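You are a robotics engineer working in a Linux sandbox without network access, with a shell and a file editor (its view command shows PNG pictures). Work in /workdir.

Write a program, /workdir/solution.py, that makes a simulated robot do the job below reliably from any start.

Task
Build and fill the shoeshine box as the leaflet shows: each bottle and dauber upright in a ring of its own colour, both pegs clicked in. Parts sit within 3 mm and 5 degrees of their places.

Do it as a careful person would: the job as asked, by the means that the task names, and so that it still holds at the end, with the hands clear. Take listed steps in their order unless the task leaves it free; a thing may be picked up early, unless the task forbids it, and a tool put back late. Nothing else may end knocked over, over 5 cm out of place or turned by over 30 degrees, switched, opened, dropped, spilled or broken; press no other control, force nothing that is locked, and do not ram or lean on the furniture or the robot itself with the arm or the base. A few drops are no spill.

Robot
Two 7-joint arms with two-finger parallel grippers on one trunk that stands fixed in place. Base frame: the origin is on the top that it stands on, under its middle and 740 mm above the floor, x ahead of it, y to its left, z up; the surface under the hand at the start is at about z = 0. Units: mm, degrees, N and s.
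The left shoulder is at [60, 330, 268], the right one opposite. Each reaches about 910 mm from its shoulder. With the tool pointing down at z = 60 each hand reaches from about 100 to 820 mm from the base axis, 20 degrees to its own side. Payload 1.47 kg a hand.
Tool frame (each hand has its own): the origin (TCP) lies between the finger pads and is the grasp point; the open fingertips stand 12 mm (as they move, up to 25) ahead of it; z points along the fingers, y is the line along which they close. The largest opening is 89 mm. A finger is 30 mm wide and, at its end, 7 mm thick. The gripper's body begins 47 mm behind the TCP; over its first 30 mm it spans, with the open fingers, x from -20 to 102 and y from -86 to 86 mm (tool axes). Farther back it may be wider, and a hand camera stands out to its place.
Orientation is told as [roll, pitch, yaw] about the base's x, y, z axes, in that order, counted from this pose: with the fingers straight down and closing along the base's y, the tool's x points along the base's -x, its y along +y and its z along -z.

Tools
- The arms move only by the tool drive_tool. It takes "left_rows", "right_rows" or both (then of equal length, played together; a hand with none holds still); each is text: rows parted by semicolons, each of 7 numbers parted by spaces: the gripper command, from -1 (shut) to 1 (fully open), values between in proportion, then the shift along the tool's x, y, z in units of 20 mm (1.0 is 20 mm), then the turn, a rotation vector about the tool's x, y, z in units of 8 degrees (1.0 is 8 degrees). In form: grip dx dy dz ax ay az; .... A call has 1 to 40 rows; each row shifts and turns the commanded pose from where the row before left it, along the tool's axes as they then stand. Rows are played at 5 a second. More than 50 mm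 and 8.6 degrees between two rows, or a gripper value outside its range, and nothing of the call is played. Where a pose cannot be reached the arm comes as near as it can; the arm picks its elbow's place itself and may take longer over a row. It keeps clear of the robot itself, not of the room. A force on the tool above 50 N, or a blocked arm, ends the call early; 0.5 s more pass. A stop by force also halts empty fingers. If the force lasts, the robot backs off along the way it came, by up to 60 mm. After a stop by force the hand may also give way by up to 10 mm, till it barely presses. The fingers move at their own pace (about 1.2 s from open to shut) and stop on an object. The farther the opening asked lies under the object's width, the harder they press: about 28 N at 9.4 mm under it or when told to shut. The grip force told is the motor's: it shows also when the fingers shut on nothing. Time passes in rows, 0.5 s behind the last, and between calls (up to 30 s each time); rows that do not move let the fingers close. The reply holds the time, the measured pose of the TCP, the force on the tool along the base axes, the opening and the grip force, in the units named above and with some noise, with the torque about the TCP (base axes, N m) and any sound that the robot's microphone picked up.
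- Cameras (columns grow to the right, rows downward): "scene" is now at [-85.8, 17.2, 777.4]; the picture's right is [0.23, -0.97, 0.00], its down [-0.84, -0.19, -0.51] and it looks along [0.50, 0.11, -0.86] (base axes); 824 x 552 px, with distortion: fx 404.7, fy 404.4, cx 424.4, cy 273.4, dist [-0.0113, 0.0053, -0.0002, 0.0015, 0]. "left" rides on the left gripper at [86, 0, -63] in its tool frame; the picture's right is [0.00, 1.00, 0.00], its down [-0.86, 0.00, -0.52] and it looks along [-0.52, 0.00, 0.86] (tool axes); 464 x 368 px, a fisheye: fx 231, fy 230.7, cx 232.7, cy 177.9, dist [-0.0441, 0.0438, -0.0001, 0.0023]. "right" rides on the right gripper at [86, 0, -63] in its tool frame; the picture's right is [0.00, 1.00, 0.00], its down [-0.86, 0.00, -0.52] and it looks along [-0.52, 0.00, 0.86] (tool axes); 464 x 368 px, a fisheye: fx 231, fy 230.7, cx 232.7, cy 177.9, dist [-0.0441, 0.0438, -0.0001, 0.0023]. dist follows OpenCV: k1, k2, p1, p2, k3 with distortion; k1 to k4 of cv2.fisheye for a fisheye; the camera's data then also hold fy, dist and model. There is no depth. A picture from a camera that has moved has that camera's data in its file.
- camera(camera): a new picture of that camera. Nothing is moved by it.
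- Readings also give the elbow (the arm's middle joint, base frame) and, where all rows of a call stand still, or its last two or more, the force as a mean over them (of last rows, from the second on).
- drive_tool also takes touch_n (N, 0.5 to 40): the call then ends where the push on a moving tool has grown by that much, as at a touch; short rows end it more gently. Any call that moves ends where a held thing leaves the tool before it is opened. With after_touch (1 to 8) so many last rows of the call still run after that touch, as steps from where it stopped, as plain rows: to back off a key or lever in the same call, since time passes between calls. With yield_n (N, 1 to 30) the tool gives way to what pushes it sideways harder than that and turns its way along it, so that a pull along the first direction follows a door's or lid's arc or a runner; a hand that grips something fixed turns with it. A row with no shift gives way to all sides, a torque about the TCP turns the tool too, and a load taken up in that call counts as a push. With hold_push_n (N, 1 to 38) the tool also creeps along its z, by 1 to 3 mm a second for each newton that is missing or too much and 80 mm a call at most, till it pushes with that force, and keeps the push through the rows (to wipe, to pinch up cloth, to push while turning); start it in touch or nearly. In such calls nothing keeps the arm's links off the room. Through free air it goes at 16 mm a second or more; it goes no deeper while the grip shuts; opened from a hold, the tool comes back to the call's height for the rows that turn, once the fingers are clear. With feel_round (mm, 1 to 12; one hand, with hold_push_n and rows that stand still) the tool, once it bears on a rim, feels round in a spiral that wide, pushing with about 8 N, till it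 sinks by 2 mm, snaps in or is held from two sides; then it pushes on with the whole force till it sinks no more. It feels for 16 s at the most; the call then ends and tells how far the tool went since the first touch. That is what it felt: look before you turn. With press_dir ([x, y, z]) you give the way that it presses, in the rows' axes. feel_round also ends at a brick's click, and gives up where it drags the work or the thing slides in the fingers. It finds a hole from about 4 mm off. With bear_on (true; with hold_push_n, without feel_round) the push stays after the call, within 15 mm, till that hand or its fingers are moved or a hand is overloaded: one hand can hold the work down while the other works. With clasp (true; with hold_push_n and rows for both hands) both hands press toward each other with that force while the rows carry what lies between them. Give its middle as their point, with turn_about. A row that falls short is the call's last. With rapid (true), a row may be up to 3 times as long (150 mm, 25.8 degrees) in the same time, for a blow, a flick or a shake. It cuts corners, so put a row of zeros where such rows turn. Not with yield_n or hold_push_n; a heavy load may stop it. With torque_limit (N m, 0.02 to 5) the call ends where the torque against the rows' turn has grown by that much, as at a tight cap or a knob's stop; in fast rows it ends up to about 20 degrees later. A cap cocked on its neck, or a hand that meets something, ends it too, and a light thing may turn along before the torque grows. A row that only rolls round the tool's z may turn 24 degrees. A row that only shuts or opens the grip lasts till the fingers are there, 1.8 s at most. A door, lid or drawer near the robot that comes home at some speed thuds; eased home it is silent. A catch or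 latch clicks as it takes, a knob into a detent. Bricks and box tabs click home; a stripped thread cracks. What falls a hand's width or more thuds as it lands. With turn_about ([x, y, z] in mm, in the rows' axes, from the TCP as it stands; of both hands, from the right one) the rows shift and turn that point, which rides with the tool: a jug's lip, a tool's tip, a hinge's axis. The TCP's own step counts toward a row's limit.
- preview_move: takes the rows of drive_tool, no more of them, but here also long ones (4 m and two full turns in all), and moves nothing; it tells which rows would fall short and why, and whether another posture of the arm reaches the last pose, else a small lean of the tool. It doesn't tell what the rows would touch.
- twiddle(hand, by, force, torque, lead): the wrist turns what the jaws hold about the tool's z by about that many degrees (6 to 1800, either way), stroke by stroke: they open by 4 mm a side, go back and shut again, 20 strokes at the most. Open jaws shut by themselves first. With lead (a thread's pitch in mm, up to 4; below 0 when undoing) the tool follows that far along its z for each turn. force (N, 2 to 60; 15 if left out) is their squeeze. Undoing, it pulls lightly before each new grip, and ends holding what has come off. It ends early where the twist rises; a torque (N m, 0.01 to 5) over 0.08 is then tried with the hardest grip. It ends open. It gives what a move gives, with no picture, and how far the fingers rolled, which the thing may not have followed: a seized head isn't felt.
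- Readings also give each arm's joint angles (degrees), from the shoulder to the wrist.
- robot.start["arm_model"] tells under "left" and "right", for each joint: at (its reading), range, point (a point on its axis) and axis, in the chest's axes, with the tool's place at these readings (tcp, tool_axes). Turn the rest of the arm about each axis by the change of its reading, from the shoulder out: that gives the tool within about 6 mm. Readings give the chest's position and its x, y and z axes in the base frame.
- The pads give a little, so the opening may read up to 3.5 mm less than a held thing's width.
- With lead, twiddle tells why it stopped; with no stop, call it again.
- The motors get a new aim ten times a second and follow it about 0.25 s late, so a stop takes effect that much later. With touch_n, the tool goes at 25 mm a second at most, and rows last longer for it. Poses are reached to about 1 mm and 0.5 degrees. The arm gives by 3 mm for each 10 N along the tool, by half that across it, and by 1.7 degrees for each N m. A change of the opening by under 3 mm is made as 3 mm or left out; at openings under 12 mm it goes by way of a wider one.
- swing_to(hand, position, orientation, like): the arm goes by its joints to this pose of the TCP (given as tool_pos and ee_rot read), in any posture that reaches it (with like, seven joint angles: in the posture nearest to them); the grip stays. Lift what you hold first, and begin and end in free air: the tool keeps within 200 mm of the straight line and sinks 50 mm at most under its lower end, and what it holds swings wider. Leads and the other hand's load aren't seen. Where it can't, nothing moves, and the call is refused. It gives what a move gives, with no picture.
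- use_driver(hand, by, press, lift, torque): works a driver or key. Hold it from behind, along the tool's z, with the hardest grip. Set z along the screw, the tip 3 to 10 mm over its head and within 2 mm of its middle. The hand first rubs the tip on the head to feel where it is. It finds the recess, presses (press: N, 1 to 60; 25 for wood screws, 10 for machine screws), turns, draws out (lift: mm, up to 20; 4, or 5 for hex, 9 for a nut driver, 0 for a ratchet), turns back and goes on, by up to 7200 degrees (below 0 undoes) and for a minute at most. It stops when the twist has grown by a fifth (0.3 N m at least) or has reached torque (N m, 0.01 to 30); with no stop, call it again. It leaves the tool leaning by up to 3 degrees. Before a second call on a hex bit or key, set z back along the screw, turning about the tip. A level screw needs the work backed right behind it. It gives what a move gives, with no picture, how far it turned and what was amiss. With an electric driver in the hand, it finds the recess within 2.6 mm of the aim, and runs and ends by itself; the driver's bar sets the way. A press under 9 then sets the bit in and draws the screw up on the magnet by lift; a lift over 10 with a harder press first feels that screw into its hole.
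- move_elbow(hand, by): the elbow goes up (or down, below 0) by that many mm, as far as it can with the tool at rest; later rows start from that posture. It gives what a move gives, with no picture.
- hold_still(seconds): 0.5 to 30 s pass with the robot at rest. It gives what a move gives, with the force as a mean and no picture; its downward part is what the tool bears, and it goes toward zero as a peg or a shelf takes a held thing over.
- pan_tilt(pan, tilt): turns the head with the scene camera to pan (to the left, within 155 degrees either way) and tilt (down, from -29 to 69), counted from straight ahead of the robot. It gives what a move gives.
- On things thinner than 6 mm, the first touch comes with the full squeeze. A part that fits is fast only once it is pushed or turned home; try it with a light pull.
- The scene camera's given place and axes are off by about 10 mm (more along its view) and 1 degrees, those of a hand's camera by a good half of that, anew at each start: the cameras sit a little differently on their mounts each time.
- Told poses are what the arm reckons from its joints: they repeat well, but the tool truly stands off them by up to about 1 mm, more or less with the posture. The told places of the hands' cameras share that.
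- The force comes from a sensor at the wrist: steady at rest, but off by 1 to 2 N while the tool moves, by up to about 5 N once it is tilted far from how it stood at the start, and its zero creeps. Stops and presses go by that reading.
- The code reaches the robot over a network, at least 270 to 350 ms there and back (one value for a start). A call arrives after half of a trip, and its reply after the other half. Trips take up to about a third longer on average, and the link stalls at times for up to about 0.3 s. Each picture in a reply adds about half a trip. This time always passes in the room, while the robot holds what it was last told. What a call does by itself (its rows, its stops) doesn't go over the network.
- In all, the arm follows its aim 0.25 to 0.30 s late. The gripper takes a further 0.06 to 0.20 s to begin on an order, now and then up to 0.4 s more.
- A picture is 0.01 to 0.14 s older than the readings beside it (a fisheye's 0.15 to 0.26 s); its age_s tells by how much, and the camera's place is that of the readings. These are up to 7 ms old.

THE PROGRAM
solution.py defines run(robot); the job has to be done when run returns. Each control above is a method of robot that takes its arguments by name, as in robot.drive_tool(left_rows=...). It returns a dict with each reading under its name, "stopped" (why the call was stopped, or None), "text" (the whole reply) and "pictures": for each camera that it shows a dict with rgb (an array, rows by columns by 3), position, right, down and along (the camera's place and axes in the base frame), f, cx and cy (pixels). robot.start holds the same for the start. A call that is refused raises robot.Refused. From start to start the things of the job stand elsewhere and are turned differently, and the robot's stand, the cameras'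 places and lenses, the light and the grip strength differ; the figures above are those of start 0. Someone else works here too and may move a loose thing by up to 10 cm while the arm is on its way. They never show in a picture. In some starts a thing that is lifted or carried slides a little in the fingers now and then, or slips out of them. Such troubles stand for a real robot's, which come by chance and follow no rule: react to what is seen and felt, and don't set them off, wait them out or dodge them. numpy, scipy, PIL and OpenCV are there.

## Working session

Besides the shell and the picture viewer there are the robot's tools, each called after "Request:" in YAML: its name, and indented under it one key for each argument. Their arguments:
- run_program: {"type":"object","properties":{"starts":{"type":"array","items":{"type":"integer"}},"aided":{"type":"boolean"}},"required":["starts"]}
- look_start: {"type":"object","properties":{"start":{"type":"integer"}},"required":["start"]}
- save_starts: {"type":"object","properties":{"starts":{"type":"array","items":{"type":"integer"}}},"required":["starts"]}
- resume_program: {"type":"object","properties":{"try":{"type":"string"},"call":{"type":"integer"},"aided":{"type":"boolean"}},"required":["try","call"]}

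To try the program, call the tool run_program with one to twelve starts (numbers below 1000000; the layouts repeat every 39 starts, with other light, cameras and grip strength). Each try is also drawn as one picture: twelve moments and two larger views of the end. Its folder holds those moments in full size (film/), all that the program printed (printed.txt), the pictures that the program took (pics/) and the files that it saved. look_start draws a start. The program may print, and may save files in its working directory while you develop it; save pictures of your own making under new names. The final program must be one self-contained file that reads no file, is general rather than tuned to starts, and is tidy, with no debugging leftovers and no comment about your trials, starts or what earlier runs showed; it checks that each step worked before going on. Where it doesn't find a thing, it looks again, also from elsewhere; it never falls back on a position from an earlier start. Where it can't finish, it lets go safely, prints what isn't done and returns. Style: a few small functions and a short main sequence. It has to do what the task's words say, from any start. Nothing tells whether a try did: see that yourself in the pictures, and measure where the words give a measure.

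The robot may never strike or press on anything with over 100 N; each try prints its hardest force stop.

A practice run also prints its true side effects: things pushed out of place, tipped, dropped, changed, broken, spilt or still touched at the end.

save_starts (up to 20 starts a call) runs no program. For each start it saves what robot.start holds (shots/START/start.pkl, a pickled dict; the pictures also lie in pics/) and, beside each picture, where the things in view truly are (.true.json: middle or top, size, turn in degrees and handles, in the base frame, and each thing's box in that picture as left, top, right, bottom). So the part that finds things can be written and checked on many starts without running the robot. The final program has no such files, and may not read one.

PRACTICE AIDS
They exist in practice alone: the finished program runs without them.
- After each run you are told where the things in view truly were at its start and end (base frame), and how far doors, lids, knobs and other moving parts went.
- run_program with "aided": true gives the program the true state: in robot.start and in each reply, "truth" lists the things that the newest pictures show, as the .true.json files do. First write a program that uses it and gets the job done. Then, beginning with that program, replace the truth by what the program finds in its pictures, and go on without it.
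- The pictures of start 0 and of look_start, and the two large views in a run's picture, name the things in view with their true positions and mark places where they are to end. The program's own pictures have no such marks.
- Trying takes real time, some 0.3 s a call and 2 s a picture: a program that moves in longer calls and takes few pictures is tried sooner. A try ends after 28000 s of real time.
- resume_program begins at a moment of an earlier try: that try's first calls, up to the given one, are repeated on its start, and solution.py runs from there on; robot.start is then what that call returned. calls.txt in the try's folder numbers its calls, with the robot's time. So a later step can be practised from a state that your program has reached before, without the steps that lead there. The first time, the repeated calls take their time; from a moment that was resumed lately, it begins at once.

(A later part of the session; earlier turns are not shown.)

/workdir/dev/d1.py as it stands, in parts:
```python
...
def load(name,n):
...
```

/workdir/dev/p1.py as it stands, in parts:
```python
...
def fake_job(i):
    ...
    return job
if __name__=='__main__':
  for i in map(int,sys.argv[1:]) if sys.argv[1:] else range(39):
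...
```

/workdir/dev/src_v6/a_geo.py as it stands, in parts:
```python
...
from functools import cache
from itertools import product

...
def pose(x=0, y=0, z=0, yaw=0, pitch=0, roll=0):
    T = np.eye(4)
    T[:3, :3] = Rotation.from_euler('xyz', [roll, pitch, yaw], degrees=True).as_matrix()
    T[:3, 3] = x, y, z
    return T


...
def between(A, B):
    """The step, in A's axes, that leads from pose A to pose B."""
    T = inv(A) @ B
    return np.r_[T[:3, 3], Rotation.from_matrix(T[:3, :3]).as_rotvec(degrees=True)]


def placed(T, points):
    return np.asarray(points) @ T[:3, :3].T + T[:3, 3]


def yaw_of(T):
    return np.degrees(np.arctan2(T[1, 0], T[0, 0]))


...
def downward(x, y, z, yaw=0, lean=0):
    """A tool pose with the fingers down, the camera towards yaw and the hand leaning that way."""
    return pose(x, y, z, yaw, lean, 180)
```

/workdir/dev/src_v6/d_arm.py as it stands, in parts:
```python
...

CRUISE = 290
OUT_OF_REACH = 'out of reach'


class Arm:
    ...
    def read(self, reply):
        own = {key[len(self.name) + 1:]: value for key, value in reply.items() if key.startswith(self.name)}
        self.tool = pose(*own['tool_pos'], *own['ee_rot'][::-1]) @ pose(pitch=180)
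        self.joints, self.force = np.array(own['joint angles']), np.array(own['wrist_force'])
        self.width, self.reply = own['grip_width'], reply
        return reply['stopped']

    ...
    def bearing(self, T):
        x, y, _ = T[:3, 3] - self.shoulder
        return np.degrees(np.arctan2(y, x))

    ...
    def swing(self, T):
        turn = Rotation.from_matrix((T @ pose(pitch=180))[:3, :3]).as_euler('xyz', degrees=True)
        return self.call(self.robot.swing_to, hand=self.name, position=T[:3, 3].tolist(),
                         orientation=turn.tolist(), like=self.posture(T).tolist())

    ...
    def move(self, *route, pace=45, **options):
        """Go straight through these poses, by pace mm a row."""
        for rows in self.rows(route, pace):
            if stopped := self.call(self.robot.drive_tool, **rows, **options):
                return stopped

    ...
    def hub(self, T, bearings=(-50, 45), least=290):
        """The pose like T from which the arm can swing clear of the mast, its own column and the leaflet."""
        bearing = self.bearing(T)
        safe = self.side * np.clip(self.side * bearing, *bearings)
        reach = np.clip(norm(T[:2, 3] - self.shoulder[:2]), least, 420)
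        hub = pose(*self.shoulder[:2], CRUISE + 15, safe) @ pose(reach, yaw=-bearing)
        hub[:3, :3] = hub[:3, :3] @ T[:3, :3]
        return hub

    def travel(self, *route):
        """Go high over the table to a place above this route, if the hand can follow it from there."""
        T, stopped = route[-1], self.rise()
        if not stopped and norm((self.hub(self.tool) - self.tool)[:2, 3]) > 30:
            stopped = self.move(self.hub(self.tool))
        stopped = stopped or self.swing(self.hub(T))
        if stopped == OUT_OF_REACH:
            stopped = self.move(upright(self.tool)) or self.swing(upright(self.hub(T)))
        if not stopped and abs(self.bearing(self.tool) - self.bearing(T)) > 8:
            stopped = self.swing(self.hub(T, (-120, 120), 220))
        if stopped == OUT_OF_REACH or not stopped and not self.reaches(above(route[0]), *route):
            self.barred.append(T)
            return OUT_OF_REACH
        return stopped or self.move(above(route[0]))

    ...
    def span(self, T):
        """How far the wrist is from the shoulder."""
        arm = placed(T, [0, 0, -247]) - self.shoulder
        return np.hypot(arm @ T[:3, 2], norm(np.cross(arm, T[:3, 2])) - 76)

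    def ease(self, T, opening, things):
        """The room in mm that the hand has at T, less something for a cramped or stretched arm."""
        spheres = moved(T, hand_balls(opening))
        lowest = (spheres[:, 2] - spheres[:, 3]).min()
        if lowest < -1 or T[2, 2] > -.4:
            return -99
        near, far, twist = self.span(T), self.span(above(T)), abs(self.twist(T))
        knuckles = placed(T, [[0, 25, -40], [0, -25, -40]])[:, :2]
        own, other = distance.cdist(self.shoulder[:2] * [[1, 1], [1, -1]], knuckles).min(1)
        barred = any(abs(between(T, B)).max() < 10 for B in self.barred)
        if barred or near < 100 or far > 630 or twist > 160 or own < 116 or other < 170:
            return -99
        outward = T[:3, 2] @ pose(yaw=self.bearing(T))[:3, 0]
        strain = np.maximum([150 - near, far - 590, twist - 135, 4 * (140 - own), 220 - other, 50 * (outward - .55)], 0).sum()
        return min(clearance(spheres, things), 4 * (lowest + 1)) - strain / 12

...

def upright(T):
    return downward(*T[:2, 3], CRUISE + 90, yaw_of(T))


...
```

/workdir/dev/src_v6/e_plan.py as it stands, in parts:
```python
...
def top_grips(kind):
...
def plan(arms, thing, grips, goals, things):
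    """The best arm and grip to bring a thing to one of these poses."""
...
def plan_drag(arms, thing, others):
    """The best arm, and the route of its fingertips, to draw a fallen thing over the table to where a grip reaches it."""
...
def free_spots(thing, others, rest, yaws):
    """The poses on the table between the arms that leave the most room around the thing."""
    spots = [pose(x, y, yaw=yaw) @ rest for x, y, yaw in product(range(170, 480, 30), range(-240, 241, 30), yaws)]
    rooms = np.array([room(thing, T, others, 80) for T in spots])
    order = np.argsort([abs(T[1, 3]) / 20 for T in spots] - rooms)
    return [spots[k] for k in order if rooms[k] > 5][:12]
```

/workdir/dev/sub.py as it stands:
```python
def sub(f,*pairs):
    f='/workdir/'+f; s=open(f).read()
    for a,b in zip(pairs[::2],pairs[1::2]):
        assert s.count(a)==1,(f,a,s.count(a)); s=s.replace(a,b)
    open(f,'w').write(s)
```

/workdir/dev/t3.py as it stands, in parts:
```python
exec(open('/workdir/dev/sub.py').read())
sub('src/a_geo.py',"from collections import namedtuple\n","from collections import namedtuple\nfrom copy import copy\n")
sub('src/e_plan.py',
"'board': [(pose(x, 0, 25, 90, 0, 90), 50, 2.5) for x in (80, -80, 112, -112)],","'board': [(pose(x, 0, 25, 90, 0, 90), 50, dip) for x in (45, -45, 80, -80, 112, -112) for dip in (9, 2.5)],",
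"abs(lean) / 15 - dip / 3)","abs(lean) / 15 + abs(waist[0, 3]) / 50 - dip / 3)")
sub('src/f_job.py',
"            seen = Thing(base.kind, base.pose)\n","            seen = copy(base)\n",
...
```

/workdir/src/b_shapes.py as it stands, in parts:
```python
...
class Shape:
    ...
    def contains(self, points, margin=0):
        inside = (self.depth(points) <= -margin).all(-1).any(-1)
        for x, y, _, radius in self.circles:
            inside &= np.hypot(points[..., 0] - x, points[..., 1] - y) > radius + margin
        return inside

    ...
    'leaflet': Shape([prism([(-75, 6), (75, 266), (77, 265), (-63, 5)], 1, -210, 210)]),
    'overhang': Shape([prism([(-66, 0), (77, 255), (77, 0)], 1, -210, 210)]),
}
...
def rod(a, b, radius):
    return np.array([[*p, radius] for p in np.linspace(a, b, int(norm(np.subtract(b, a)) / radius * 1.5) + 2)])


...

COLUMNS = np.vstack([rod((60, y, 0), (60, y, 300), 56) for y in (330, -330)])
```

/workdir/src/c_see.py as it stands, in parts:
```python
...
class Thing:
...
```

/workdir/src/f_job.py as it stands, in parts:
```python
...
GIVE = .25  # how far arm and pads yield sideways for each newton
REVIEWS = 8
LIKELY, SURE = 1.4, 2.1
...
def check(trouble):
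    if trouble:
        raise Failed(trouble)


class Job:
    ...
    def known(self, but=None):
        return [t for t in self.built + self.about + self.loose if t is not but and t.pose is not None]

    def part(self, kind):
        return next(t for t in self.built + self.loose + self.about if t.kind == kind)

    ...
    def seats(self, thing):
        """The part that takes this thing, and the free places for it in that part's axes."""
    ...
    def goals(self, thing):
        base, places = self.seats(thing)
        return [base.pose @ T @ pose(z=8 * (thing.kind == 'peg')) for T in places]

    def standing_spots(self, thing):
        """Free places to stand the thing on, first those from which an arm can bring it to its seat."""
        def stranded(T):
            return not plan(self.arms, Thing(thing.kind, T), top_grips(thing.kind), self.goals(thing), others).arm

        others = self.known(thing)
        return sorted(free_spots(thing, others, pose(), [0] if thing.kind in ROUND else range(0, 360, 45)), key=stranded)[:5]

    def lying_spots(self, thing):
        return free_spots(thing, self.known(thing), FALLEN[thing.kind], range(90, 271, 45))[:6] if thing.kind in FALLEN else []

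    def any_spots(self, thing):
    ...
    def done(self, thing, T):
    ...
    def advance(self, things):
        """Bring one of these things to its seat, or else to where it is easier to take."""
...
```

View /workdir/v/a.png

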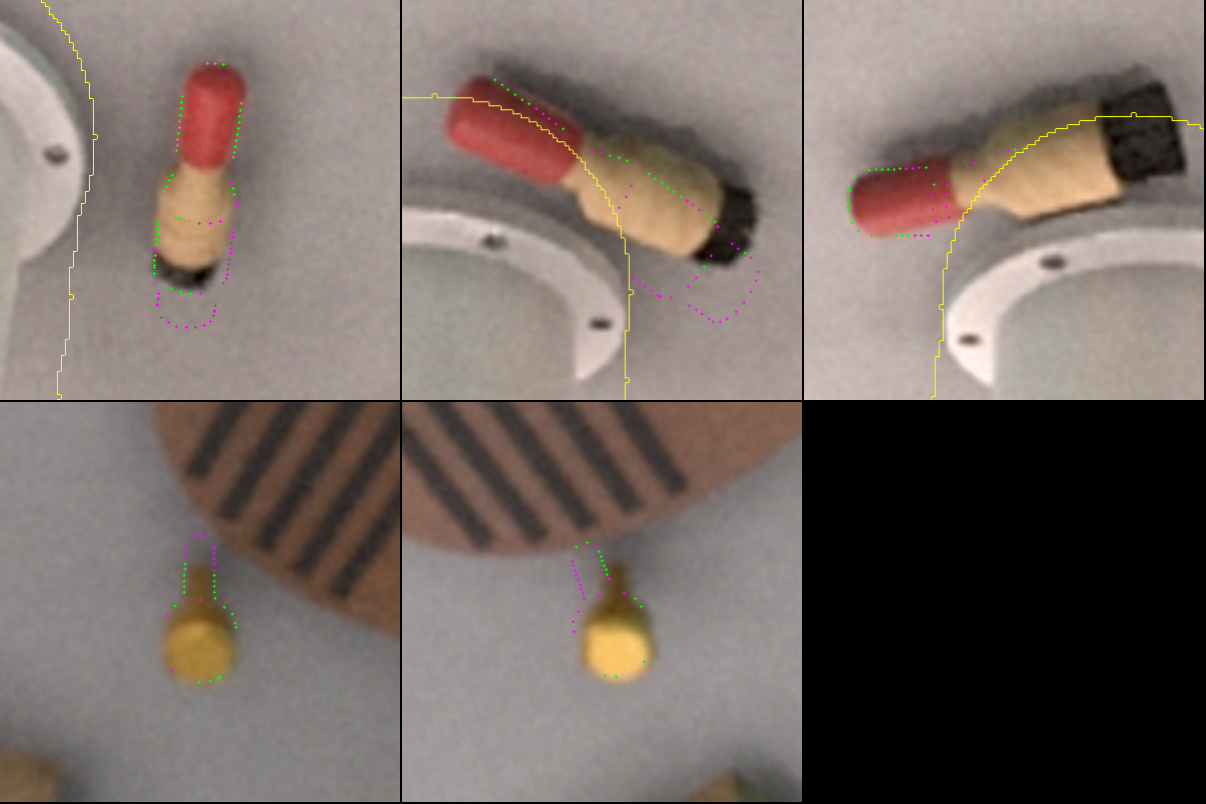

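```bash
cd /workdir && python3 - <<'E'
exec(open('/workdir/dev/sub.py').read())
sub('src/b_shapes.py',"rod((60, y, 0), (60, y, 300), 56)","rod((60, y, 50), (60, y, 300), 56)")
sub('src/d_arm.py',
"""        hub[:3, :3] = hub[:3, :3] @ T[:3, :3]
        return hub
""","""        hub[:3, :3] = hub[:3, :3] @ T[:3, :3]
        return downward(*hub[:2, 3], CRUISE + 90, yaw_of(hub)) if steep(T) else hub
""",
"""        if not stopped and norm((self.hub(self.tool) - self.tool)[:2, 3]) > 30:
""","""        if not stopped and (steep(self.tool) or norm((self.hub(self.tool) - self.tool)[:2, 3]) > 30):
""",
"""        if stopped == OUT_OF_REACH:
            stopped = self.move(upright(self.tool)) or self.swing(upright(self.hub(T)))
""","",
"""def upright(T):
    return downward(*T[:2, 3], CRUISE + 90, yaw_of(T))
""","""def steep(T):
    return T[2, 2] > -.8
""",
"""        knuckles = placed(T, [[0, 25, -40], [0, -25, -40]])[:, :2]
        own, other = distance.cdist(self.shoulder[:2] * [[1, 1], [1, -1]], knuckles).min(1)
        barred = any(abs(between(T, B)).max() < 10 for B in self.barred)
        if barred or near < 100 or far > 630 or twist > 160 or own < 116 or other < 170:
            return -99
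        outward = T[:3, 2] @ pose(yaw=self.bearing(T))[:3, 0]
        strain = np.maximum([150 - near, far - 590, twist - 135, 4 * (140 - own), 220 - other, 50 * (outward - .55)], 0).sum()
""","""        *knuckles, wrist = placed(T, [[0, 25, -40], [0, -25, -40], [0, 0, -WRIST]])[:, :2]
        own = norm(knuckles - self.shoulder[:2], axis=1).min()
        other = norm([*knuckles, wrist] - self.shoulder[:2] * [1, -1], axis=1).min()
        cramped = steep(T) and (wrist[0] < 120 or norm(wrist - self.shoulder[:2]) < 210)
        barred = any(abs(between(T, B)).max() < 10 for B in self.barred)
        if barred or cramped or near < 100 or far > 630 or twist > 160 or own < 116 or other < 180:
            return -99
        strain = np.maximum([150 - near, far - 590, twist - 135, 4 * (140 - own), 260 - other], 0).sum()
""",
"placed(T, [0, 0, -247])","placed(T, [0, 0, -WRIST])",
"CRUISE = 290\n","CRUISE = 290\nWRIST = 247  # behind the TCP\n")
sub('src/f_job.py',
'''    def standing_spots(self, thing):
        """Free places to stand the thing on, first those from which an arm can bring it to its seat."""
        def stranded(T):
            return not plan(self.arms, Thing(thing.kind, T), top_grips(thing.kind), self.goals(thing), others).arm

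        others = self.known(thing)
        return sorted(free_spots(thing, others, pose(), [0] if thing.kind in ROUND else range(0, 360, 45)), key=stranded)[:5]

    def lying_spots(self, thing):
        return free_spots(thing, self.known(thing), FALLEN[thing.kind], range(90, 271, 45))[:6] if thing.kind in FALLEN else []
''','''    def spots(self, thing, rest, yaws):
        """Free places on the table, if possible those from which an arm can bring the thing to its seat."""
        def handy(T):
            return plan(self.arms, Thing(thing.kind, T), top_grips(thing.kind), self.goals(thing), others).worth > 3

        others = self.known(thing)
        free = free_spots(thing, others, rest, yaws)
        return [*islice(filter(handy, free), 6)] or free[:6]

    def standing_spots(self, thing):
        return self.spots(thing, pose(), [0] if thing.kind in ROUND else range(0, 360, 45))

    def lying_spots(self, thing):
        return self.spots(thing, FALLEN[thing.kind], range(0, 360, 45)) if thing.kind in FALLEN else []
''',"REVIEWS = 8","REVIEWS = 12")
sub('src/a_geo.py',"import product","import islice, product")
sub('src/e_plan.py',"if rooms[k] > 5][:12]","if rooms[k] > 5][:24]")
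E
cat > dev/p2.py <<'E'
exec(open('/workdir/dev/p1.py').read().split("if __name__")[0])
from multiprocessing import Pool
def one(a):
    seed,kind=a; rng=np.random.default_rng(seed); i=seed%39; job=fake_job(i); t0=time.time()
    job.about+=LEAF(i)
    order=('board','plate','bottle','dauber','bar','peg')
    for k in order[:order.index(kind)]:
        for t in [t for t in job.loose if t.kind==k]:
            base,s=job.seats(t); job.done(t,base.pose@s[0])
    todo=[t for t in job.loose if t.kind==kind]; rng.shuffle(todo); n=rng.integers(len(todo))
    for t in todo[:n]: base,s=job.seats(t); job.done(t,base.pose@s[0])
    t=todo[n]; p0=t.pose[:2,3]
    while 1:
        r,a=min(abs(rng.normal(0,110)),250),rng.uniform(0,7); T=pose(*p0+r*np.array([np.cos(a),np.sin(a)]),yaw=rng.uniform(0,360))@FALLEN[kind]
        pts=placed(T,t.shape.lines[:,:3]); m=placed(T,[0,0,t.shape.height/2])
        if m[0]<-20 or abs(m[1])>700 or distance.cdist(pts[:,:2],[[60,330],[60,-330],[0,0]]).min()<63: continue
        if not any(o.shape.contains(placed(inv(o.pose),pts*[1,1,0]+[0,0,z])).any() for o in job.known(t) for z in (1,10)): break
    t.pose=T
    def drag(thing):
        arm,route=plan_drag(job.arms,thing,job.known(thing)); check(not arm and 'no hand')
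        thing.pose=route[-1]@inv(route[0])@thing.pose; arm.barred.append(route[0]); job.s+=' DRAG'
    job.drag=drag; res='LOOP'
    for k in range(7):
        todo=[t for t in job.loose if t.kind==kind]
        if not todo: res='ok'; break
        try: job.advance(todo)
        except Failed as e: res='FAIL'; break
    F=job.part('frame').pose
    return res,kind,seed,m[:2].round(),round(yaw_of(T@pose(pitch=-90))),'box%.0f'%norm(np.maximum(abs(placed(inv(F),m)[:2])-[142,80],0)),'col%.0f'%distance.cdist([m[:2]],[[60,330],[60,-330]]).min(),'mast%.0f'%norm(m[:2]),job.s.count('RELAY'),job.s.count('DRAG'),'%.0fs'%(time.time()-t0)
def LEAF(i):
    for f in glob.glob('/workdir/runs/0[34]*_start*'):
        if int(f.split('start')[1])%39==i and glob.glob(f+'/state*'):
            return [Thing(k,T) for k,c,T,h in pickle.load(open(sorted(glob.glob(f+'/state*'))[0],'rb'))[1] if k in('leaflet','block') and T is not None for k in ([k,'overhang'] if k=='leaflet' else [k])]
    return []
if __name__=='__main__':
    kind=sys.argv[1]; seeds=range(int(sys.argv[2])) if len(sys.argv)==3 else map(int,sys.argv[2:]); R=[]
    for r in Pool(2).imap(one,[(s,kind) for s in seeds]):
        R.append(r)
        if r[0]!='ok' or len(sys.argv)>3: print(*r,flush=True)
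    print(kind,len(R),'ok',sum(r[0]=='ok' for r in R),'relay',np.bincount([r[8] for r in R]),'drag',np.bincount([r[9] for r in R]),'time',np.mean([int(r[-1][:-1]) for r in R]))
E
export OMP_NUM_THREADS=1; time python3 dev/p2.py dauber 120
```

```text
FAIL dauber 0 [ 91. 413.] -31 box324 col88 mast422 0 0 4s
FAIL dauber 6 [ 48. 247.] -5 box320 col84 mast252 0 0 3s
FAIL dauber 31 [158. 310.] -116 box149 col100 mast348 0 0 4s
FAIL dauber 39 [151. 320.] -75 box215 col92 mast354 0 0 3s
FAIL dauber 41 [128. 185.] -54 box73 col160 mast224 0 6 20s
FAIL dauber 61 [ 119. -242.] 156 box133 col105 mast270 0 0 3s
FAIL dauber 63 [128. 274.] 72 box210 col88 mast302 0 0 3s
FAIL dauber 89 [219. 135.] -166 box20 col252 mast258 0 0 4s
FAIL dauber 96 [142. 321.] -113 box103 col82 mast350 0 0 4s
FAIL dauber 100 [ 99. 248.] -145 box392 col90 mast267 0 0 4s
dauber 120 ok 110 relay [73 46  1] drag [117   2   0   0   0   0   1] time 2.35
real	2m27.607s
user	4m47.605s
sys	0m0.889s
```

```bash
cd /workdir; ls; ls src dev; wc -l src/*; cat src/a_geo.py src/b_shapes.py
```

```text
__pycache__
dev
pics
runs
shots
solution.py
src
start0
truth.py
v
dev:
base.py
build.sh
cams8.pkl
d1.py
d8.py
ef.py
f1.py
f2.py
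f3.py
f4.py
f5.py
f6.py
f7.py
f8.py
f9.py
g.py
h1.py
h2.py
k1.py
k2.py
l.sh
lay.py
ld.py
lib.py
m1.py
m2.py
m3.py
m4.py
m5.py
models.py
mounts.pkl
mv.py
o1.py
o2.py
p1.py
p2.py
r1.py
run.py
s.sh
s1.py
s2.py
s3.py
s4.py
s5.py
s6.py
s7.py
slips.py
src_old
src_v2
src_v3
src_v4
src_v5
src_v6
sub.py
survey0.py
t.py
t1.py
t2.py
t3.py
t4.py
tilts.py
v1.py
v2.pkl
v2.py
v3.py

src:
a_geo.py
b_shapes.py
c_see.py
d_arm.py
e_plan.py
f_job.py
   51 src/a_geo.py
  158 src/b_shapes.py
  299 src/c_see.py
  184 src/d_arm.py
  100 src/e_plan.py
  435 src/f_job.py
 1227 total
"""Build and fill the shoeshine box with two arms. Lengths are in mm, angles in degrees."""
from collections import namedtuple
from copy import copy
from functools import cache
from itertools import islice, product

import cv2
import numpy as np
from numpy.linalg import inv, norm
from scipy import ndimage
from scipy.spatial import ConvexHull, distance
from scipy.spatial.transform import Rotation


# ---------------------------------------------------------------- geometry

def pose(x=0, y=0, z=0, yaw=0, pitch=0, roll=0):
    T = np.eye(4)
    T[:3, :3] = Rotation.from_euler('xyz', [roll, pitch, yaw], degrees=True).as_matrix()
    T[:3, 3] = x, y, z
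    return T


def screw(step):
    """The pose that shifts by step[:3] and turns by the rotation vector step[3:]."""
    T = np.eye(4)
    T[:3, :3], T[:3, 3] = cv2.Rodrigues(np.radians(step[3:]))[0], step[:3]
    return T


def between(A, B):
    """The step, in A's axes, that leads from pose A to pose B."""
    T = inv(A) @ B
    return np.r_[T[:3, 3], Rotation.from_matrix(T[:3, :3]).as_rotvec(degrees=True)]


def placed(T, points):
    return np.asarray(points) @ T[:3, :3].T + T[:3, 3]


def yaw_of(T):
    return np.degrees(np.arctan2(T[1, 0], T[0, 0]))


def wrapped(angle):
    return (angle + 180) % 360 - 180


def downward(x, y, z, yaw=0, lean=0):
    """A tool pose with the fingers down, the camera towards yaw and the hand leaning that way."""
    return pose(x, y, z, yaw, lean, 180)


# ---------------------------------------------------------------- shapes

def prism(outline, axis, low, high):
    return np.array([np.insert(np.array(outline, float), axis, v, 1) for v in (low, high)])


def box(x0, x1, y0, y1, z0, z1):
    return prism([(x0, y0), (x1, y0), (x1, y1), (x0, y1)], 2, z0, z1)


def mirrored(prisms, axis):
    return prisms + [p * np.where(np.arange(3) == axis, -1, 1) for p in prisms]


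def circle(x, y, z, radius, count):
    a = np.arange(count) * 2 * np.pi / count
    return np.c_[x + radius * np.cos(a), y + radius * np.sin(a), z + 0 * a]


def along(a, b, step=3):
    """Points on the line from a to b, each with the line's direction."""
    a, b = np.array([a, b], float)
    count = max(1, int(norm(b - a) / step))
    return np.c_[a + np.outer((np.arange(count) + .5) / count, b - a), np.tile((b - a) / norm(b - a), (count, 1))]


class Shape:
    """Convex prisms, a turned profile of (radius, height) about an upright axis, and drawn marks."""

    def __init__(self, prisms=(), profile=(), axis=(0, 0), circles=(), lines=()):
        self.axis, self.circles = np.r_[axis, 0], circles
        self.bands = [(a, b) for a, b in zip(profile, profile[1:]) if b[1] > a[1]]
        self.solids = list(prisms) + [np.array([circle(*axis, z, r, 16) for r, z in band]) for band in self.bands]
        self.planes = np.array([np.resize(np.unique(ConvexHull(np.vstack(s)).equations.round(5), axis=0),
                                          (18 if profile else 8, 4)) for s in self.solids])
        edges = [along(*ends) for p in prisms for i in range(p.shape[1])
                 for ends in (p[0, [i - 1, i]], p[1, [i - 1, i]], p[:, i])]
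        marks = [along(*ends) for ends in lines]
        for x, y, z, r in list(circles) + [(*axis, z, r) for r, z in profile]:
            rim = circle(x, y, z, r, max(16, int(2 * r)))
            marks.append(np.c_[rim, np.cross([0, 0, 1], rim - [x, y, z]) / r])
        self.lines = np.vstack([e[self.creased(e)] for e in edges] + marks)
        self.radius, self.height = norm(self.lines[:, :2], axis=1).max(), self.lines[:, 2].max()

    def depth(self, points):
        """How far the points lie outside each face of each solid."""
        return np.tensordot(points, self.planes[..., :3], (-1, 2)) + self.planes[..., 3]

    def contains(self, points, margin=0):
        inside = (self.depth(points) <= -margin).all(-1).any(-1)
        for x, y, _, radius in self.circles:
            inside &= np.hypot(points[..., 0] - x, points[..., 1] - y) > radius + margin
        return inside

    def creased(self, edge):
        """Which points of an edge lie neither inside the shape nor on a flat face of it."""
        side = np.cross(edge[0, 3:], [.31, .53, .79])
        probes = circle(0, 0, 0, .2 / norm(side), 36) @ [side, np.cross(edge[0, 3:], side), side]
        count = (self.depth(edge[:, None, :3] + probes) < 0).all(3).any(2).sum(1)
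        return (abs(count - 18) > 2) & (count < 35)

    def hides(self, points, eye):
        a, b = self.depth(points) + .25, self.depth(eye) + .25
        t = a / (a - b + 1e-9)
        enter, leave = np.where(a > 0, np.where(b > 0, 2, t), 0), np.where(b > 0, t, 1)
        return (enter.max(2) < leave.min(2)).any(1)

    def edges(self, eye):
        """Points and directions of the edges and outlines that are seen from the eye."""
        found = [self.lines]
        x, y, z = eye - self.axis
        for (r0, z0), (r1, z1) in self.bands:
            spread = np.arccos(np.clip((r0 + (r1 - r0) * (z - z0) / (z1 - z0)) / np.hypot(x, y), -1, 1))
            for a in np.arctan2(y, x) + np.array([spread, -spread]):
                found.append(along(*[self.axis + [r * np.cos(a), r * np.sin(a), h] for r, h in ((r0, z0), (r1, z1))], 2))
        found = np.vstack(found)
        return found[~self.hides(found[:, :3], eye)]


def apart(shape, A, B):
    """The most that a point of the shape moves between two poses."""
    return norm(placed(A - B, shape.lines[:, :3]), axis=1).max()


def frame_shape():
    wall = prism([(-80, 0), (80, 0), (80, 65), (43, 136), (-43, 136), (-80, 65)], 0, 126, 142)
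    horn = prism([(20.6, 136), (43, 136), (35.7, 150), (20.6, 150)], 0, 126, 142)
    ribs = [box(116, 126, 72.8, 78.8, 12, 62), box(116, 126, 57.2, 63.2, 12, 62)]
    end = [wall, box(116, 126, -57.2, 57.2, 12, 37.5)] + mirrored([horn] + ribs, 1)
    return Shape(mirrored(end, 0) + [box(-126, 126, -80, 80, 0, 12)], circles=[(x, 0, 136, 4.3) for x in (-134, 134)])


def rest_shape():
    outline = [(-104.1, -1.7, .3), (-101.5, -11, 10.4), (-96, -18.1, 17.9), (-89, -22.9, 22.8), (-80, -26.1, 26.3),
               (-65, -26.3, 27.3), (-45, -24.1, 28), (-25, -21.6, 28.8), (-10, -22.1, 29.7), (5, -25.9, 31.9),
               (20, -30.2, 33.9), (35, -33.8, 34.3), (50, -35, 32.6), (65, -36, 29.8), (78, -35.2, 24.6),
               (90, -29.9, 15.9), (99, -22, 6.3), (104.1, -11, -3.7)]
    sole = [prism([(a[0], a[1]), (b[0], b[1]), (b[0], b[2]), (a[0], a[2])], 2, 0, 16.3)
            for a, b in zip(outline, outline[1:])]
    slot = box(-25.55, 25.55, -7.7, 7.7, 0, 16.3)[1]
    return Shape(sole + [box(-47.8, -36.3, -20.2, 20.2, 16.3, 27.3)], lines=[slot[[i - 1, i]] for i in range(4)])


RING_X = (-87, -29, 29, 87)
RING_Y = {'bottle': 27, 'dauber': -35}
SHAPES = {
    'frame': frame_shape(),
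    'board': Shape([box(-125.5, 125.5, -4, 4, 0, 50)]),
    'plate': Shape([box(-125, 125, -55.25, 55.25, 0, 8)], [(6, 8), (6, 15), (7.8, 15), (7.8, 32)], (0, -7),
                   [(x, RING_Y[kind], 8, r) for x in RING_X for kind, r in (('bottle', 24.85), ('dauber', 18.7))]),
    'bottle': Shape(profile=[(17.8, 1), (17.8, 16.8), (17.8, 41.6), (17.8, 56), (14.85, 63.3), (14.85, 87)]),
    'dauber': Shape(profile=[(9.6, 0), (9.6, 15.7), (11.8, 15.7), (11.8, 42), (7.2, 55), (8.6, 58), (8.6, 84), (6.1, 86)]),
    'bar': Shape([box(-148, 148, -20, 20, 9.5, 23.5), box(-24.7, 24.7, -6.8, 6.8, 23.5, 38)]
                 + mirrored([box(109, 125, -19, 19, 0, 9.5)], 0), circles=[(x, 0, 23.5, 4.3) for x in (-134, 134)]),
    'peg': Shape(profile=[(3.85, 0), (3.85, 28.5), (8.9, 28.5), (8.9, 39), (7, 41)]),
    'rest': rest_shape(),
    'rack': Shape([box(-90, 90, -13, 13, -6, 0)] + mirrored([box(-90, 90, 5, 13, 0, 14)], 1)),
    'block': Shape([box(-45, 45, -23, 23, 0, 32)], circles=[(x, 0, 32, 4.3) for x in (-23, 23)]),
    'hand': Shape([box(-60, 105, -66, 66, -260, -47), box(-30, 30, -60, 60, -47, 25)]),
    'leaflet': Shape([prism([(-75, 6), (75, 266), (77, 265), (-63, 5)], 1, -210, 210)]),
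    'overhang': Shape([prism([(-66, 0), (77, 255), (77, 0)], 1, -210, 210)]),
}


def balls(x0, x1, y0, y1, z0, z1, radius):
    """Balls (x, y, z, radius) that fill a box."""
    rows = [np.linspace(a + radius, b - radius, int(np.ceil((b - a - 2 * radius) / radius / 1.5)) + 1)
            for a, b in ((x0, x1), (y0, y1), (z0, z1))]
    return np.array(list(product(*rows, [radius])))


def moved(T, spheres):
    return np.c_[placed(T, spheres[:, :3]), spheres[:, 3]]


def tip_ahead(opening):
    return np.interp(opening, [20, 40, 64, 89], [25, 24.5, 21, 12])


@cache
def hand_balls(opening):
    w, tip = opening / 2, tip_ahead(opening)
    finger = np.vstack([balls(-15, 15, w, w + 8, tip - 42, tip, 4), balls(-15, 15, w, w + 22, tip - 58, tip - 38, 8),
                        balls(-10, 10, w + 4, w + 41, -85, tip - 50, 10)])
    return np.vstack([finger, finger * [1, -1, 1, 1], balls(-22, 33, -50, 50, -85, -47, 12),
                      balls(-39, 39, -52, 52, -260, -70, 39), balls(-59, -31, -22, 22, -126, -78, 12),
                      balls(72, 104, -22, 22, -104, -61, 12), balls(40, 80, -15, 15, -130, -95, 15)])


def rod(a, b, radius):
    return np.array([[*p, radius] for p in np.linspace(a, b, int(norm(np.subtract(b, a)) / radius * 1.5) + 2)])


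MAST = np.vstack([rod((0, 0, 0), (0, 0, 10), 50), balls(-110, 60, -28, 28, 40, 104, 14), rod((-10, 0, 90), (-70, 0, 750), 22)])

COLUMNS = np.vstack([rod((60, y, 50), (60, y, 300), 56) for y in (330, -330)])
```

```bash
cd /workdir; cat src/d_arm.py src/e_plan.py
```

```text
# ---------------------------------------------------------------- arms

CRUISE = 290
WRIST = 247  # behind the TCP
OUT_OF_REACH = 'out of reach'


class Arm:
    def __init__(self, robot, name, side):
        self.robot, self.name, self.side, self.model = robot, name, side, robot.start['arm_model'][name]
        self.chest = pose(*robot.start['chest position'])
        self.shoulder = placed(self.chest, self.model['point'][0])
        self.mount, self.opening, self.barred = np.eye(4), 89, []
        self.held = self.pinch = None
        self.read(robot.start)

    def read(self, reply):
        own = {key[len(self.name) + 1:]: value for key, value in reply.items() if key.startswith(self.name)}
        self.tool = pose(*own['tool_pos'], *own['ee_rot'][::-1]) @ pose(pitch=180)
        self.joints, self.force = np.array(own['joint angles']), np.array(own['wrist_force'])
        self.width, self.reply = own['grip_width'], reply
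        return reply['stopped']

    def chain(self, joints):
        """The tool's pose, and a point and the axis of each joint, at these angles."""
        T, points, axes = self.chest, [], []
        for point, axis, turn in zip(self.model['point'], np.array(self.model['axis']), joints - self.model['at']):
            points.append(placed(T, point))
            axes.append(T[:3, :3] @ axis)
            T = T @ screw(np.r_[point, axis * turn]) @ screw(np.r_[np.negative(point), 0, 0, 0])
        return T @ np.r_[np.c_[np.transpose(self.model['tool_axes']), self.model['tcp']], [[0, 0, 0, 1]]], points, axes

    def own(self, x, y, z, yaw, lean):
        """A pose that is given for the left arm, on this arm's side."""
        return downward(x, self.side * y, z, self.side * yaw, lean)

    def bearing(self, T):
        x, y, _ = T[:3, 3] - self.shoulder
        return np.degrees(np.arctan2(y, x))

    def twist(self, T):
        return wrapped(yaw_of(T) - self.bearing(T))

    def posture(self, T):
        """Joint angles that give this pose with the elbow straight above."""
        joints = np.array([-self.side * self.bearing(T), -10, 0, 120, 0, 70, self.side * self.twist(T)])
        free = [0, 1, 3, 4, 5, 6]
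        for _ in range(30):
            tool, points, axes = self.chain(joints)
            miss = np.r_[T[:3, 3] - tool[:3, 3], 3.5 * tool[:3, :3] @ between(tool, T)[3:]]
            if norm(miss) < .1:
                break
            slope = np.c_[np.radians(np.cross(axes, tool[:3, 3] - points)), 3.5 * np.array(axes)].T[:, free]
            step = np.linalg.solve(slope.T @ slope + .03 * np.eye(6), slope.T @ miss)
            joints[free] += step * min(1, 20 / abs(step).max())
        return joints

    def call(self, control, **arguments):
        """Gives why the call was stopped or refused, if it was."""
        try:
            return self.read(control(**arguments))
        except self.robot.Refused:
            return OUT_OF_REACH

    def swing(self, T):
        turn = Rotation.from_matrix((T @ pose(pitch=180))[:3, :3]).as_euler('xyz', degrees=True)
        return self.call(self.robot.swing_to, hand=self.name, position=T[:3, 3].tolist(),
                         orientation=turn.tolist(), like=self.posture(T).tolist())

    def rows(self, route, pace):
        steps = []
        for way in map(between, (self.tool, *route), route):
            count = int(max(norm(way[:3]) / pace, norm(way[3:]) / min(pace, 7))) + 1
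            steps += [between(screw(way * k / count), screw(way * (k + 1) / count)) for k in range(count)]
        rows = [' '.join(f'{v:.5f}' for v in (self.opening / 44.5 - 1, *step[:3] / 20, *step[3:] / 8)) for step in steps]
        return [{self.name + '_rows': '; '.join(rows[k:k + 40])} for k in range(0, len(rows), 40)]

    def move(self, *route, pace=45, **options):
        """Go straight through these poses, by pace mm a row."""
        for rows in self.rows(route, pace):
            if stopped := self.call(self.robot.drive_tool, **rows, **options):
                return stopped

    def lower(self, T, force, pace=3, via=()):
        """Go gently towards a pose till something resists. Gives how far above it the tool has stopped."""
        self.move(*via, T, pace=pace, touch_n=force)
        return self.tool[2, 3] - T[2, 3]

    def wipe(self, *route, force=4, pace=.6, **options):
        """Go slowly through these poses, pushing down all the way and sinking in where it can."""
        return self.move(*route, pace=pace, hold_push_n=force, press_dir=(-self.tool[2, :3]).tolist(), **options)

    def fingers(self, opening):
        self.opening = opening
        return self.move(self.tool)

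    def holds(self):
        return self.opening == 0 and self.width > 4

    def grip(self):
        return Grip(inv(self.held), self.pinch)

    def rise(self):
        return self.move(backed(self.tool), above(backed(self.tool))) if self.tool[2, 3] < CRUISE - 10 else None

    def hub(self, T, bearings=(-50, 45), least=290):
        """The pose like T from which the arm can swing clear of the mast, its own column and the leaflet."""
        bearing = self.bearing(T)
        safe = self.side * np.clip(self.side * bearing, *bearings)
        reach = np.clip(norm(T[:2, 3] - self.shoulder[:2]), least, 420)
        hub = pose(*self.shoulder[:2], CRUISE + 15, safe) @ pose(reach, yaw=-bearing)
        hub[:3, :3] = hub[:3, :3] @ T[:3, :3]
        return downward(*hub[:2, 3], CRUISE + 90, yaw_of(hub)) if steep(T) else hub

    def travel(self, *route):
        """Go high over the table to a place above this route, if the hand can follow it from there."""
        T, stopped = route[-1], self.rise()
        if not stopped and (steep(self.tool) or norm((self.hub(self.tool) - self.tool)[:2, 3]) > 30):
            stopped = self.move(self.hub(self.tool))
        stopped = stopped or self.swing(self.hub(T))
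        if not stopped and abs(self.bearing(self.tool) - self.bearing(T)) > 8:
            stopped = self.swing(self.hub(T, (-120, 120), 220))
        if stopped == OUT_OF_REACH or not stopped and not self.reaches(above(route[0]), *route):
            self.barred.append(T)
            return OUT_OF_REACH
        return stopped or self.move(above(route[0]))

    def reaches(self, *route):
        return 'every row is in reach' in self.robot.preview_move(**self.rows(route, 45)[0])

    def span(self, T):
        """How far the wrist is from the shoulder."""
        arm = placed(T, [0, 0, -WRIST]) - self.shoulder
        return np.hypot(arm @ T[:3, 2], norm(np.cross(arm, T[:3, 2])) - 76)

    def ease(self, T, opening, things):
        """The room in mm that the hand has at T, less something for a cramped or stretched arm."""
        spheres = moved(T, hand_balls(opening))
        lowest = (spheres[:, 2] - spheres[:, 3]).min()
        if lowest < -1 or T[2, 2] > -.4:
            return -99
        near, far, twist = self.span(T), self.span(above(T)), abs(self.twist(T))
        *knuckles, wrist = placed(T, [[0, 25, -40], [0, -25, -40], [0, 0, -WRIST]])[:, :2]
        own = norm(knuckles - self.shoulder[:2], axis=1).min()
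        other = norm([*knuckles, wrist] - self.shoulder[:2] * [1, -1], axis=1).min()
        cramped = steep(T) and (wrist[0] < 120 or norm(wrist - self.shoulder[:2]) < 210)
        barred = any(abs(between(T, B)).max() < 10 for B in self.barred)
        if barred or cramped or near < 100 or far > 630 or twist > 160 or own < 116 or other < 180:
            return -99
        strain = np.maximum([150 - near, far - 590, twist - 135, 4 * (140 - own), 260 - other], 0).sum()
        return min(clearance(spheres, things), 4 * (lowest + 1)) - strain / 12

    def look(self):
        """A picture, placed by the last reading of the tool, which has to be at rest."""
        data = self.robot.camera(camera=self.name)['pictures'][self.name]
        return Picture({**data, 'position': (self.tool @ CAMERA)[:3, 3]}, self.mount).frame(round(self.width))


def above(T):
    return pose(z=max(CRUISE - T[2, 3], 0)) @ T


def backed(T):
    """The pose from which the open fingers come down to T, within the plane between them."""
    up = np.cross(T[:3, 1], np.cross([0, 0, 1], T[:3, 1]))
    return pose(*30 * up / norm(up)) @ T


def steep(T):
    return T[2, 2] > -.8


def clearance(spheres, things, most=12):
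    centres, radii = spheres[:, :3], spheres[:, 3]
    gaps = [distance.cdist(centres, MAST[:, :3]) - MAST[:, 3] - 10, distance.cdist(centres[:, :2], COLUMNS[[0, -1], :2]) - 66]
    least = min(most, (np.hstack(gaps).min(1) - radii).min())
    for thing in things:
        local = placed(inv(thing.pose), centres)
        near = (norm(local[:, :2], axis=1) - radii < thing.shape.radius + most) & (local[:, 2] - radii < thing.shape.height + most)
        if near.any():
            least = min(least, (thing.shape.depth(local[near]).max(2).min(1) - radii[near]).min())
    return least


# ---------------------------------------------------------------- planning

PINCH = {  # where the fingers take each kind of standing thing, and its width there
    'board': ((0, 0, 33), 8), 'plate': ((0, -7, 17), 15.6), 'bottle': ((0, 0, 74), 29.7), 'dauber': ((0, 0, 70), 17.2),
    'bar': ((0, 0, 32.5), 13.6), 'peg': ((0, 0, 40.5), 17.8), 'rest': ((-20, 3.9, 12), 57),
}
WAISTS = {  # the same for fallen things (x is up, z runs along them), and how far the fingers reach below that place
    'bottle': [(pose(z=36), 35.6, 10), (pose(z=36), 35.6, 4)], 'dauber': [(pose(z=29), 23.6, 9)],
    'peg': [(pose(z=34), 17.8, 7), (pose(z=12), 7.7, 3.5)],
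    'board': [(pose(x, 0, 25, 90, 0, 90), 50, dip) for x in (55, -55, 85, -85, 112, -112) for dip in (9, 2.5)],
}
WIDE, NARROW = 16, 8
Grip = namedtuple('Grip', 'tool width cost', defaults=[0])  # the tool's pose in the thing's own axes
Plan = namedtuple('Plan', 'worth arm thing grip')


def turns(kind):
    """The turns after which a thing looks the same."""
    return [pose(yaw=a) for a in range(0, 360, 15 if kind in ROUND else 180 if kind in ('board', 'bar') else 360)]


def top_grips(kind):
    (x, y, z), width = PINCH[kind]
    yaws = {'plate': range(0, 360, 15), 'rest': (0, 180)}.get(kind, [0])
    shifts = range(-90, 91, 30) if kind == 'board' else [0]
    leans = range(-45, 46, 15) if kind in RING_Y else range(-30, 31, 15)
    for yaw, shift, lean in product(yaws, shifts, leans):
        slant = np.sin(np.radians(lean))
        on_pad = pose((12 if kind in RING_Y else -16) * slant, 0, 10 - 6 * abs(slant) - tip_ahead(width))
        cost = abs(lean) / 10 + abs(shift) / 20 + (kind == 'plate') * abs(yaw % 180 - 90) / 30
        yield Grip(downward(x + shift, y, z, yaw, lean) @ on_pad, width, cost)


def side_grips(kind):
    for (waist, width, dip), lean, yaw in product(WAISTS.get(kind, []), (0, 30, -30, 45, -45), (0, 180)):
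        tips = waist @ pose(-dip, pitch=90 - lean) @ downward(15 * np.sign(lean), 0, 0, yaw)
        yield Grip(tips @ pose(z=-tip_ahead(width)), width, abs(lean) / 15 + abs(waist[0, 3]) / 50 - dip / 3)


def easiest(arm, kind, poses, grip, spare, things):
    """How easy this grip is at best, at which of these poses of the thing, and after which of its turns."""
    options = [(arm.ease(T @ turn @ grip.tool, round(grip.width + spare), things), T, turn)
               for T in poses for turn in turns(kind)]
    return max(options, key=lambda o: o[0] - abs(arm.twist(o[1] @ o[2] @ grip.tool)) / 400, default=(-99, None, None))


def plan(arms, thing, grips, goals, things):
    """The best arm and grip to bring a thing to one of these poses."""
    others, best = [t for t in things if t is not thing], Plan(-99, None, thing, None)
    for grip, arm in product(sorted(grips, key=lambda g: g.cost), arms):
        if best.worth > 13 - grip.cost:
            break
        taking, T, turn = easiest(arm, thing.kind, [thing.pose], grip, WIDE, others)
        setting = easiest(arm, thing.kind, goals, grip, NARROW, others)[0] if taking > 0 else 0
        worth = min(taking, setting) + max(taking, setting) / 6 - grip.cost - norm(T[:2, 3] - arm.shoulder[:2]) / 1000
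        if setting > 0 and worth > best.worth:
            best = Plan(worth, arm, thing, grip._replace(tool=turn @ grip.tool))
    return best


def fingertips(arms, points, others):
    """The best arm and pose to set the shut fingertips on these points, one after another. Gives its ease too."""
    def worth(arm, yaw, lean):
        route = [downward(*point, yaw, lean) @ pose(-11 * np.sign(lean), 0, -tip_ahead(0)) for point in points]
        ease = min(arm.ease(T, 0, others) for T in route)
        return min(ease, 3) - abs(lean) / 15 - norm(between(arm.tool, route[0])) / 1000, arm, route

    return max((worth(*option) for option in product(arms, range(0, 360, 30), (0, 15, -15))), key=lambda w: w[0])


def room(thing, T, others, most):
    edges = thing.shape.lines[::len(thing.shape.lines) // 40, :4] * [1, 1, 1, 0]
    return clearance(moved(T, np.vstack([edges, edges * [1, 0, 0, 0] + [0, 0, thing.shape.height / 2, 0]])), others, most)


def plan_drag(arms, thing, others):
    """The best arm, and the route of its fingertips, to draw a fallen thing over the table to where a grip reaches it."""
    x, y, _ = thing.pose[:3, 2 * (thing.kind in ROUND)]
    heading, top, best = np.degrees(np.arctan2(y, x)), thing.middle() + [0, 0, 5], (-99, None, None)
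    flat, now = pose(*top[:2], yaw=heading) @ FALLEN.get(thing.kind, pose()), room(thing, thing.pose, others, 0)
    for length, turn in product((35, 70, 110, 160), range(0, 360, 180 if thing.kind in ROUND else 15)):
        shifts = np.linspace(0, length * pose(yaw=heading + turn)[:3, 0], 9)
        if min(room(thing, pose(*shift) @ thing.pose, others, 0) for shift in shifts) > now - 2:
            ease, arm, route = fingertips(arms, top + shifts[::4], others)
            T = pose(*shifts[-1]) @ flat
            after = plan(arms, Thing(thing.kind, T), [*side_grips(thing.kind), *top_grips(thing.kind)], [T], others).worth
            worth = np.clip(after, -10, 6) + room(thing, T, others, 30) / 5 - length / 50
            if ease > 0 and worth > best[0]:
                best = worth, arm, route
    return best[1:]


def free_spots(thing, others, rest, yaws):
    """The poses on the table between the arms that leave the most room around the thing."""
    spots = [pose(x, y, yaw=yaw) @ rest for x, y, yaw in product(range(170, 480, 30), range(-240, 241, 30), yaws)]
    rooms = np.array([room(thing, T, others, 80) for T in spots])
    order = np.argsort([abs(T[1, 3]) / 20 for T in spots] - rooms)
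    return [spots[k] for k in order if rooms[k] > 5][:24]
```

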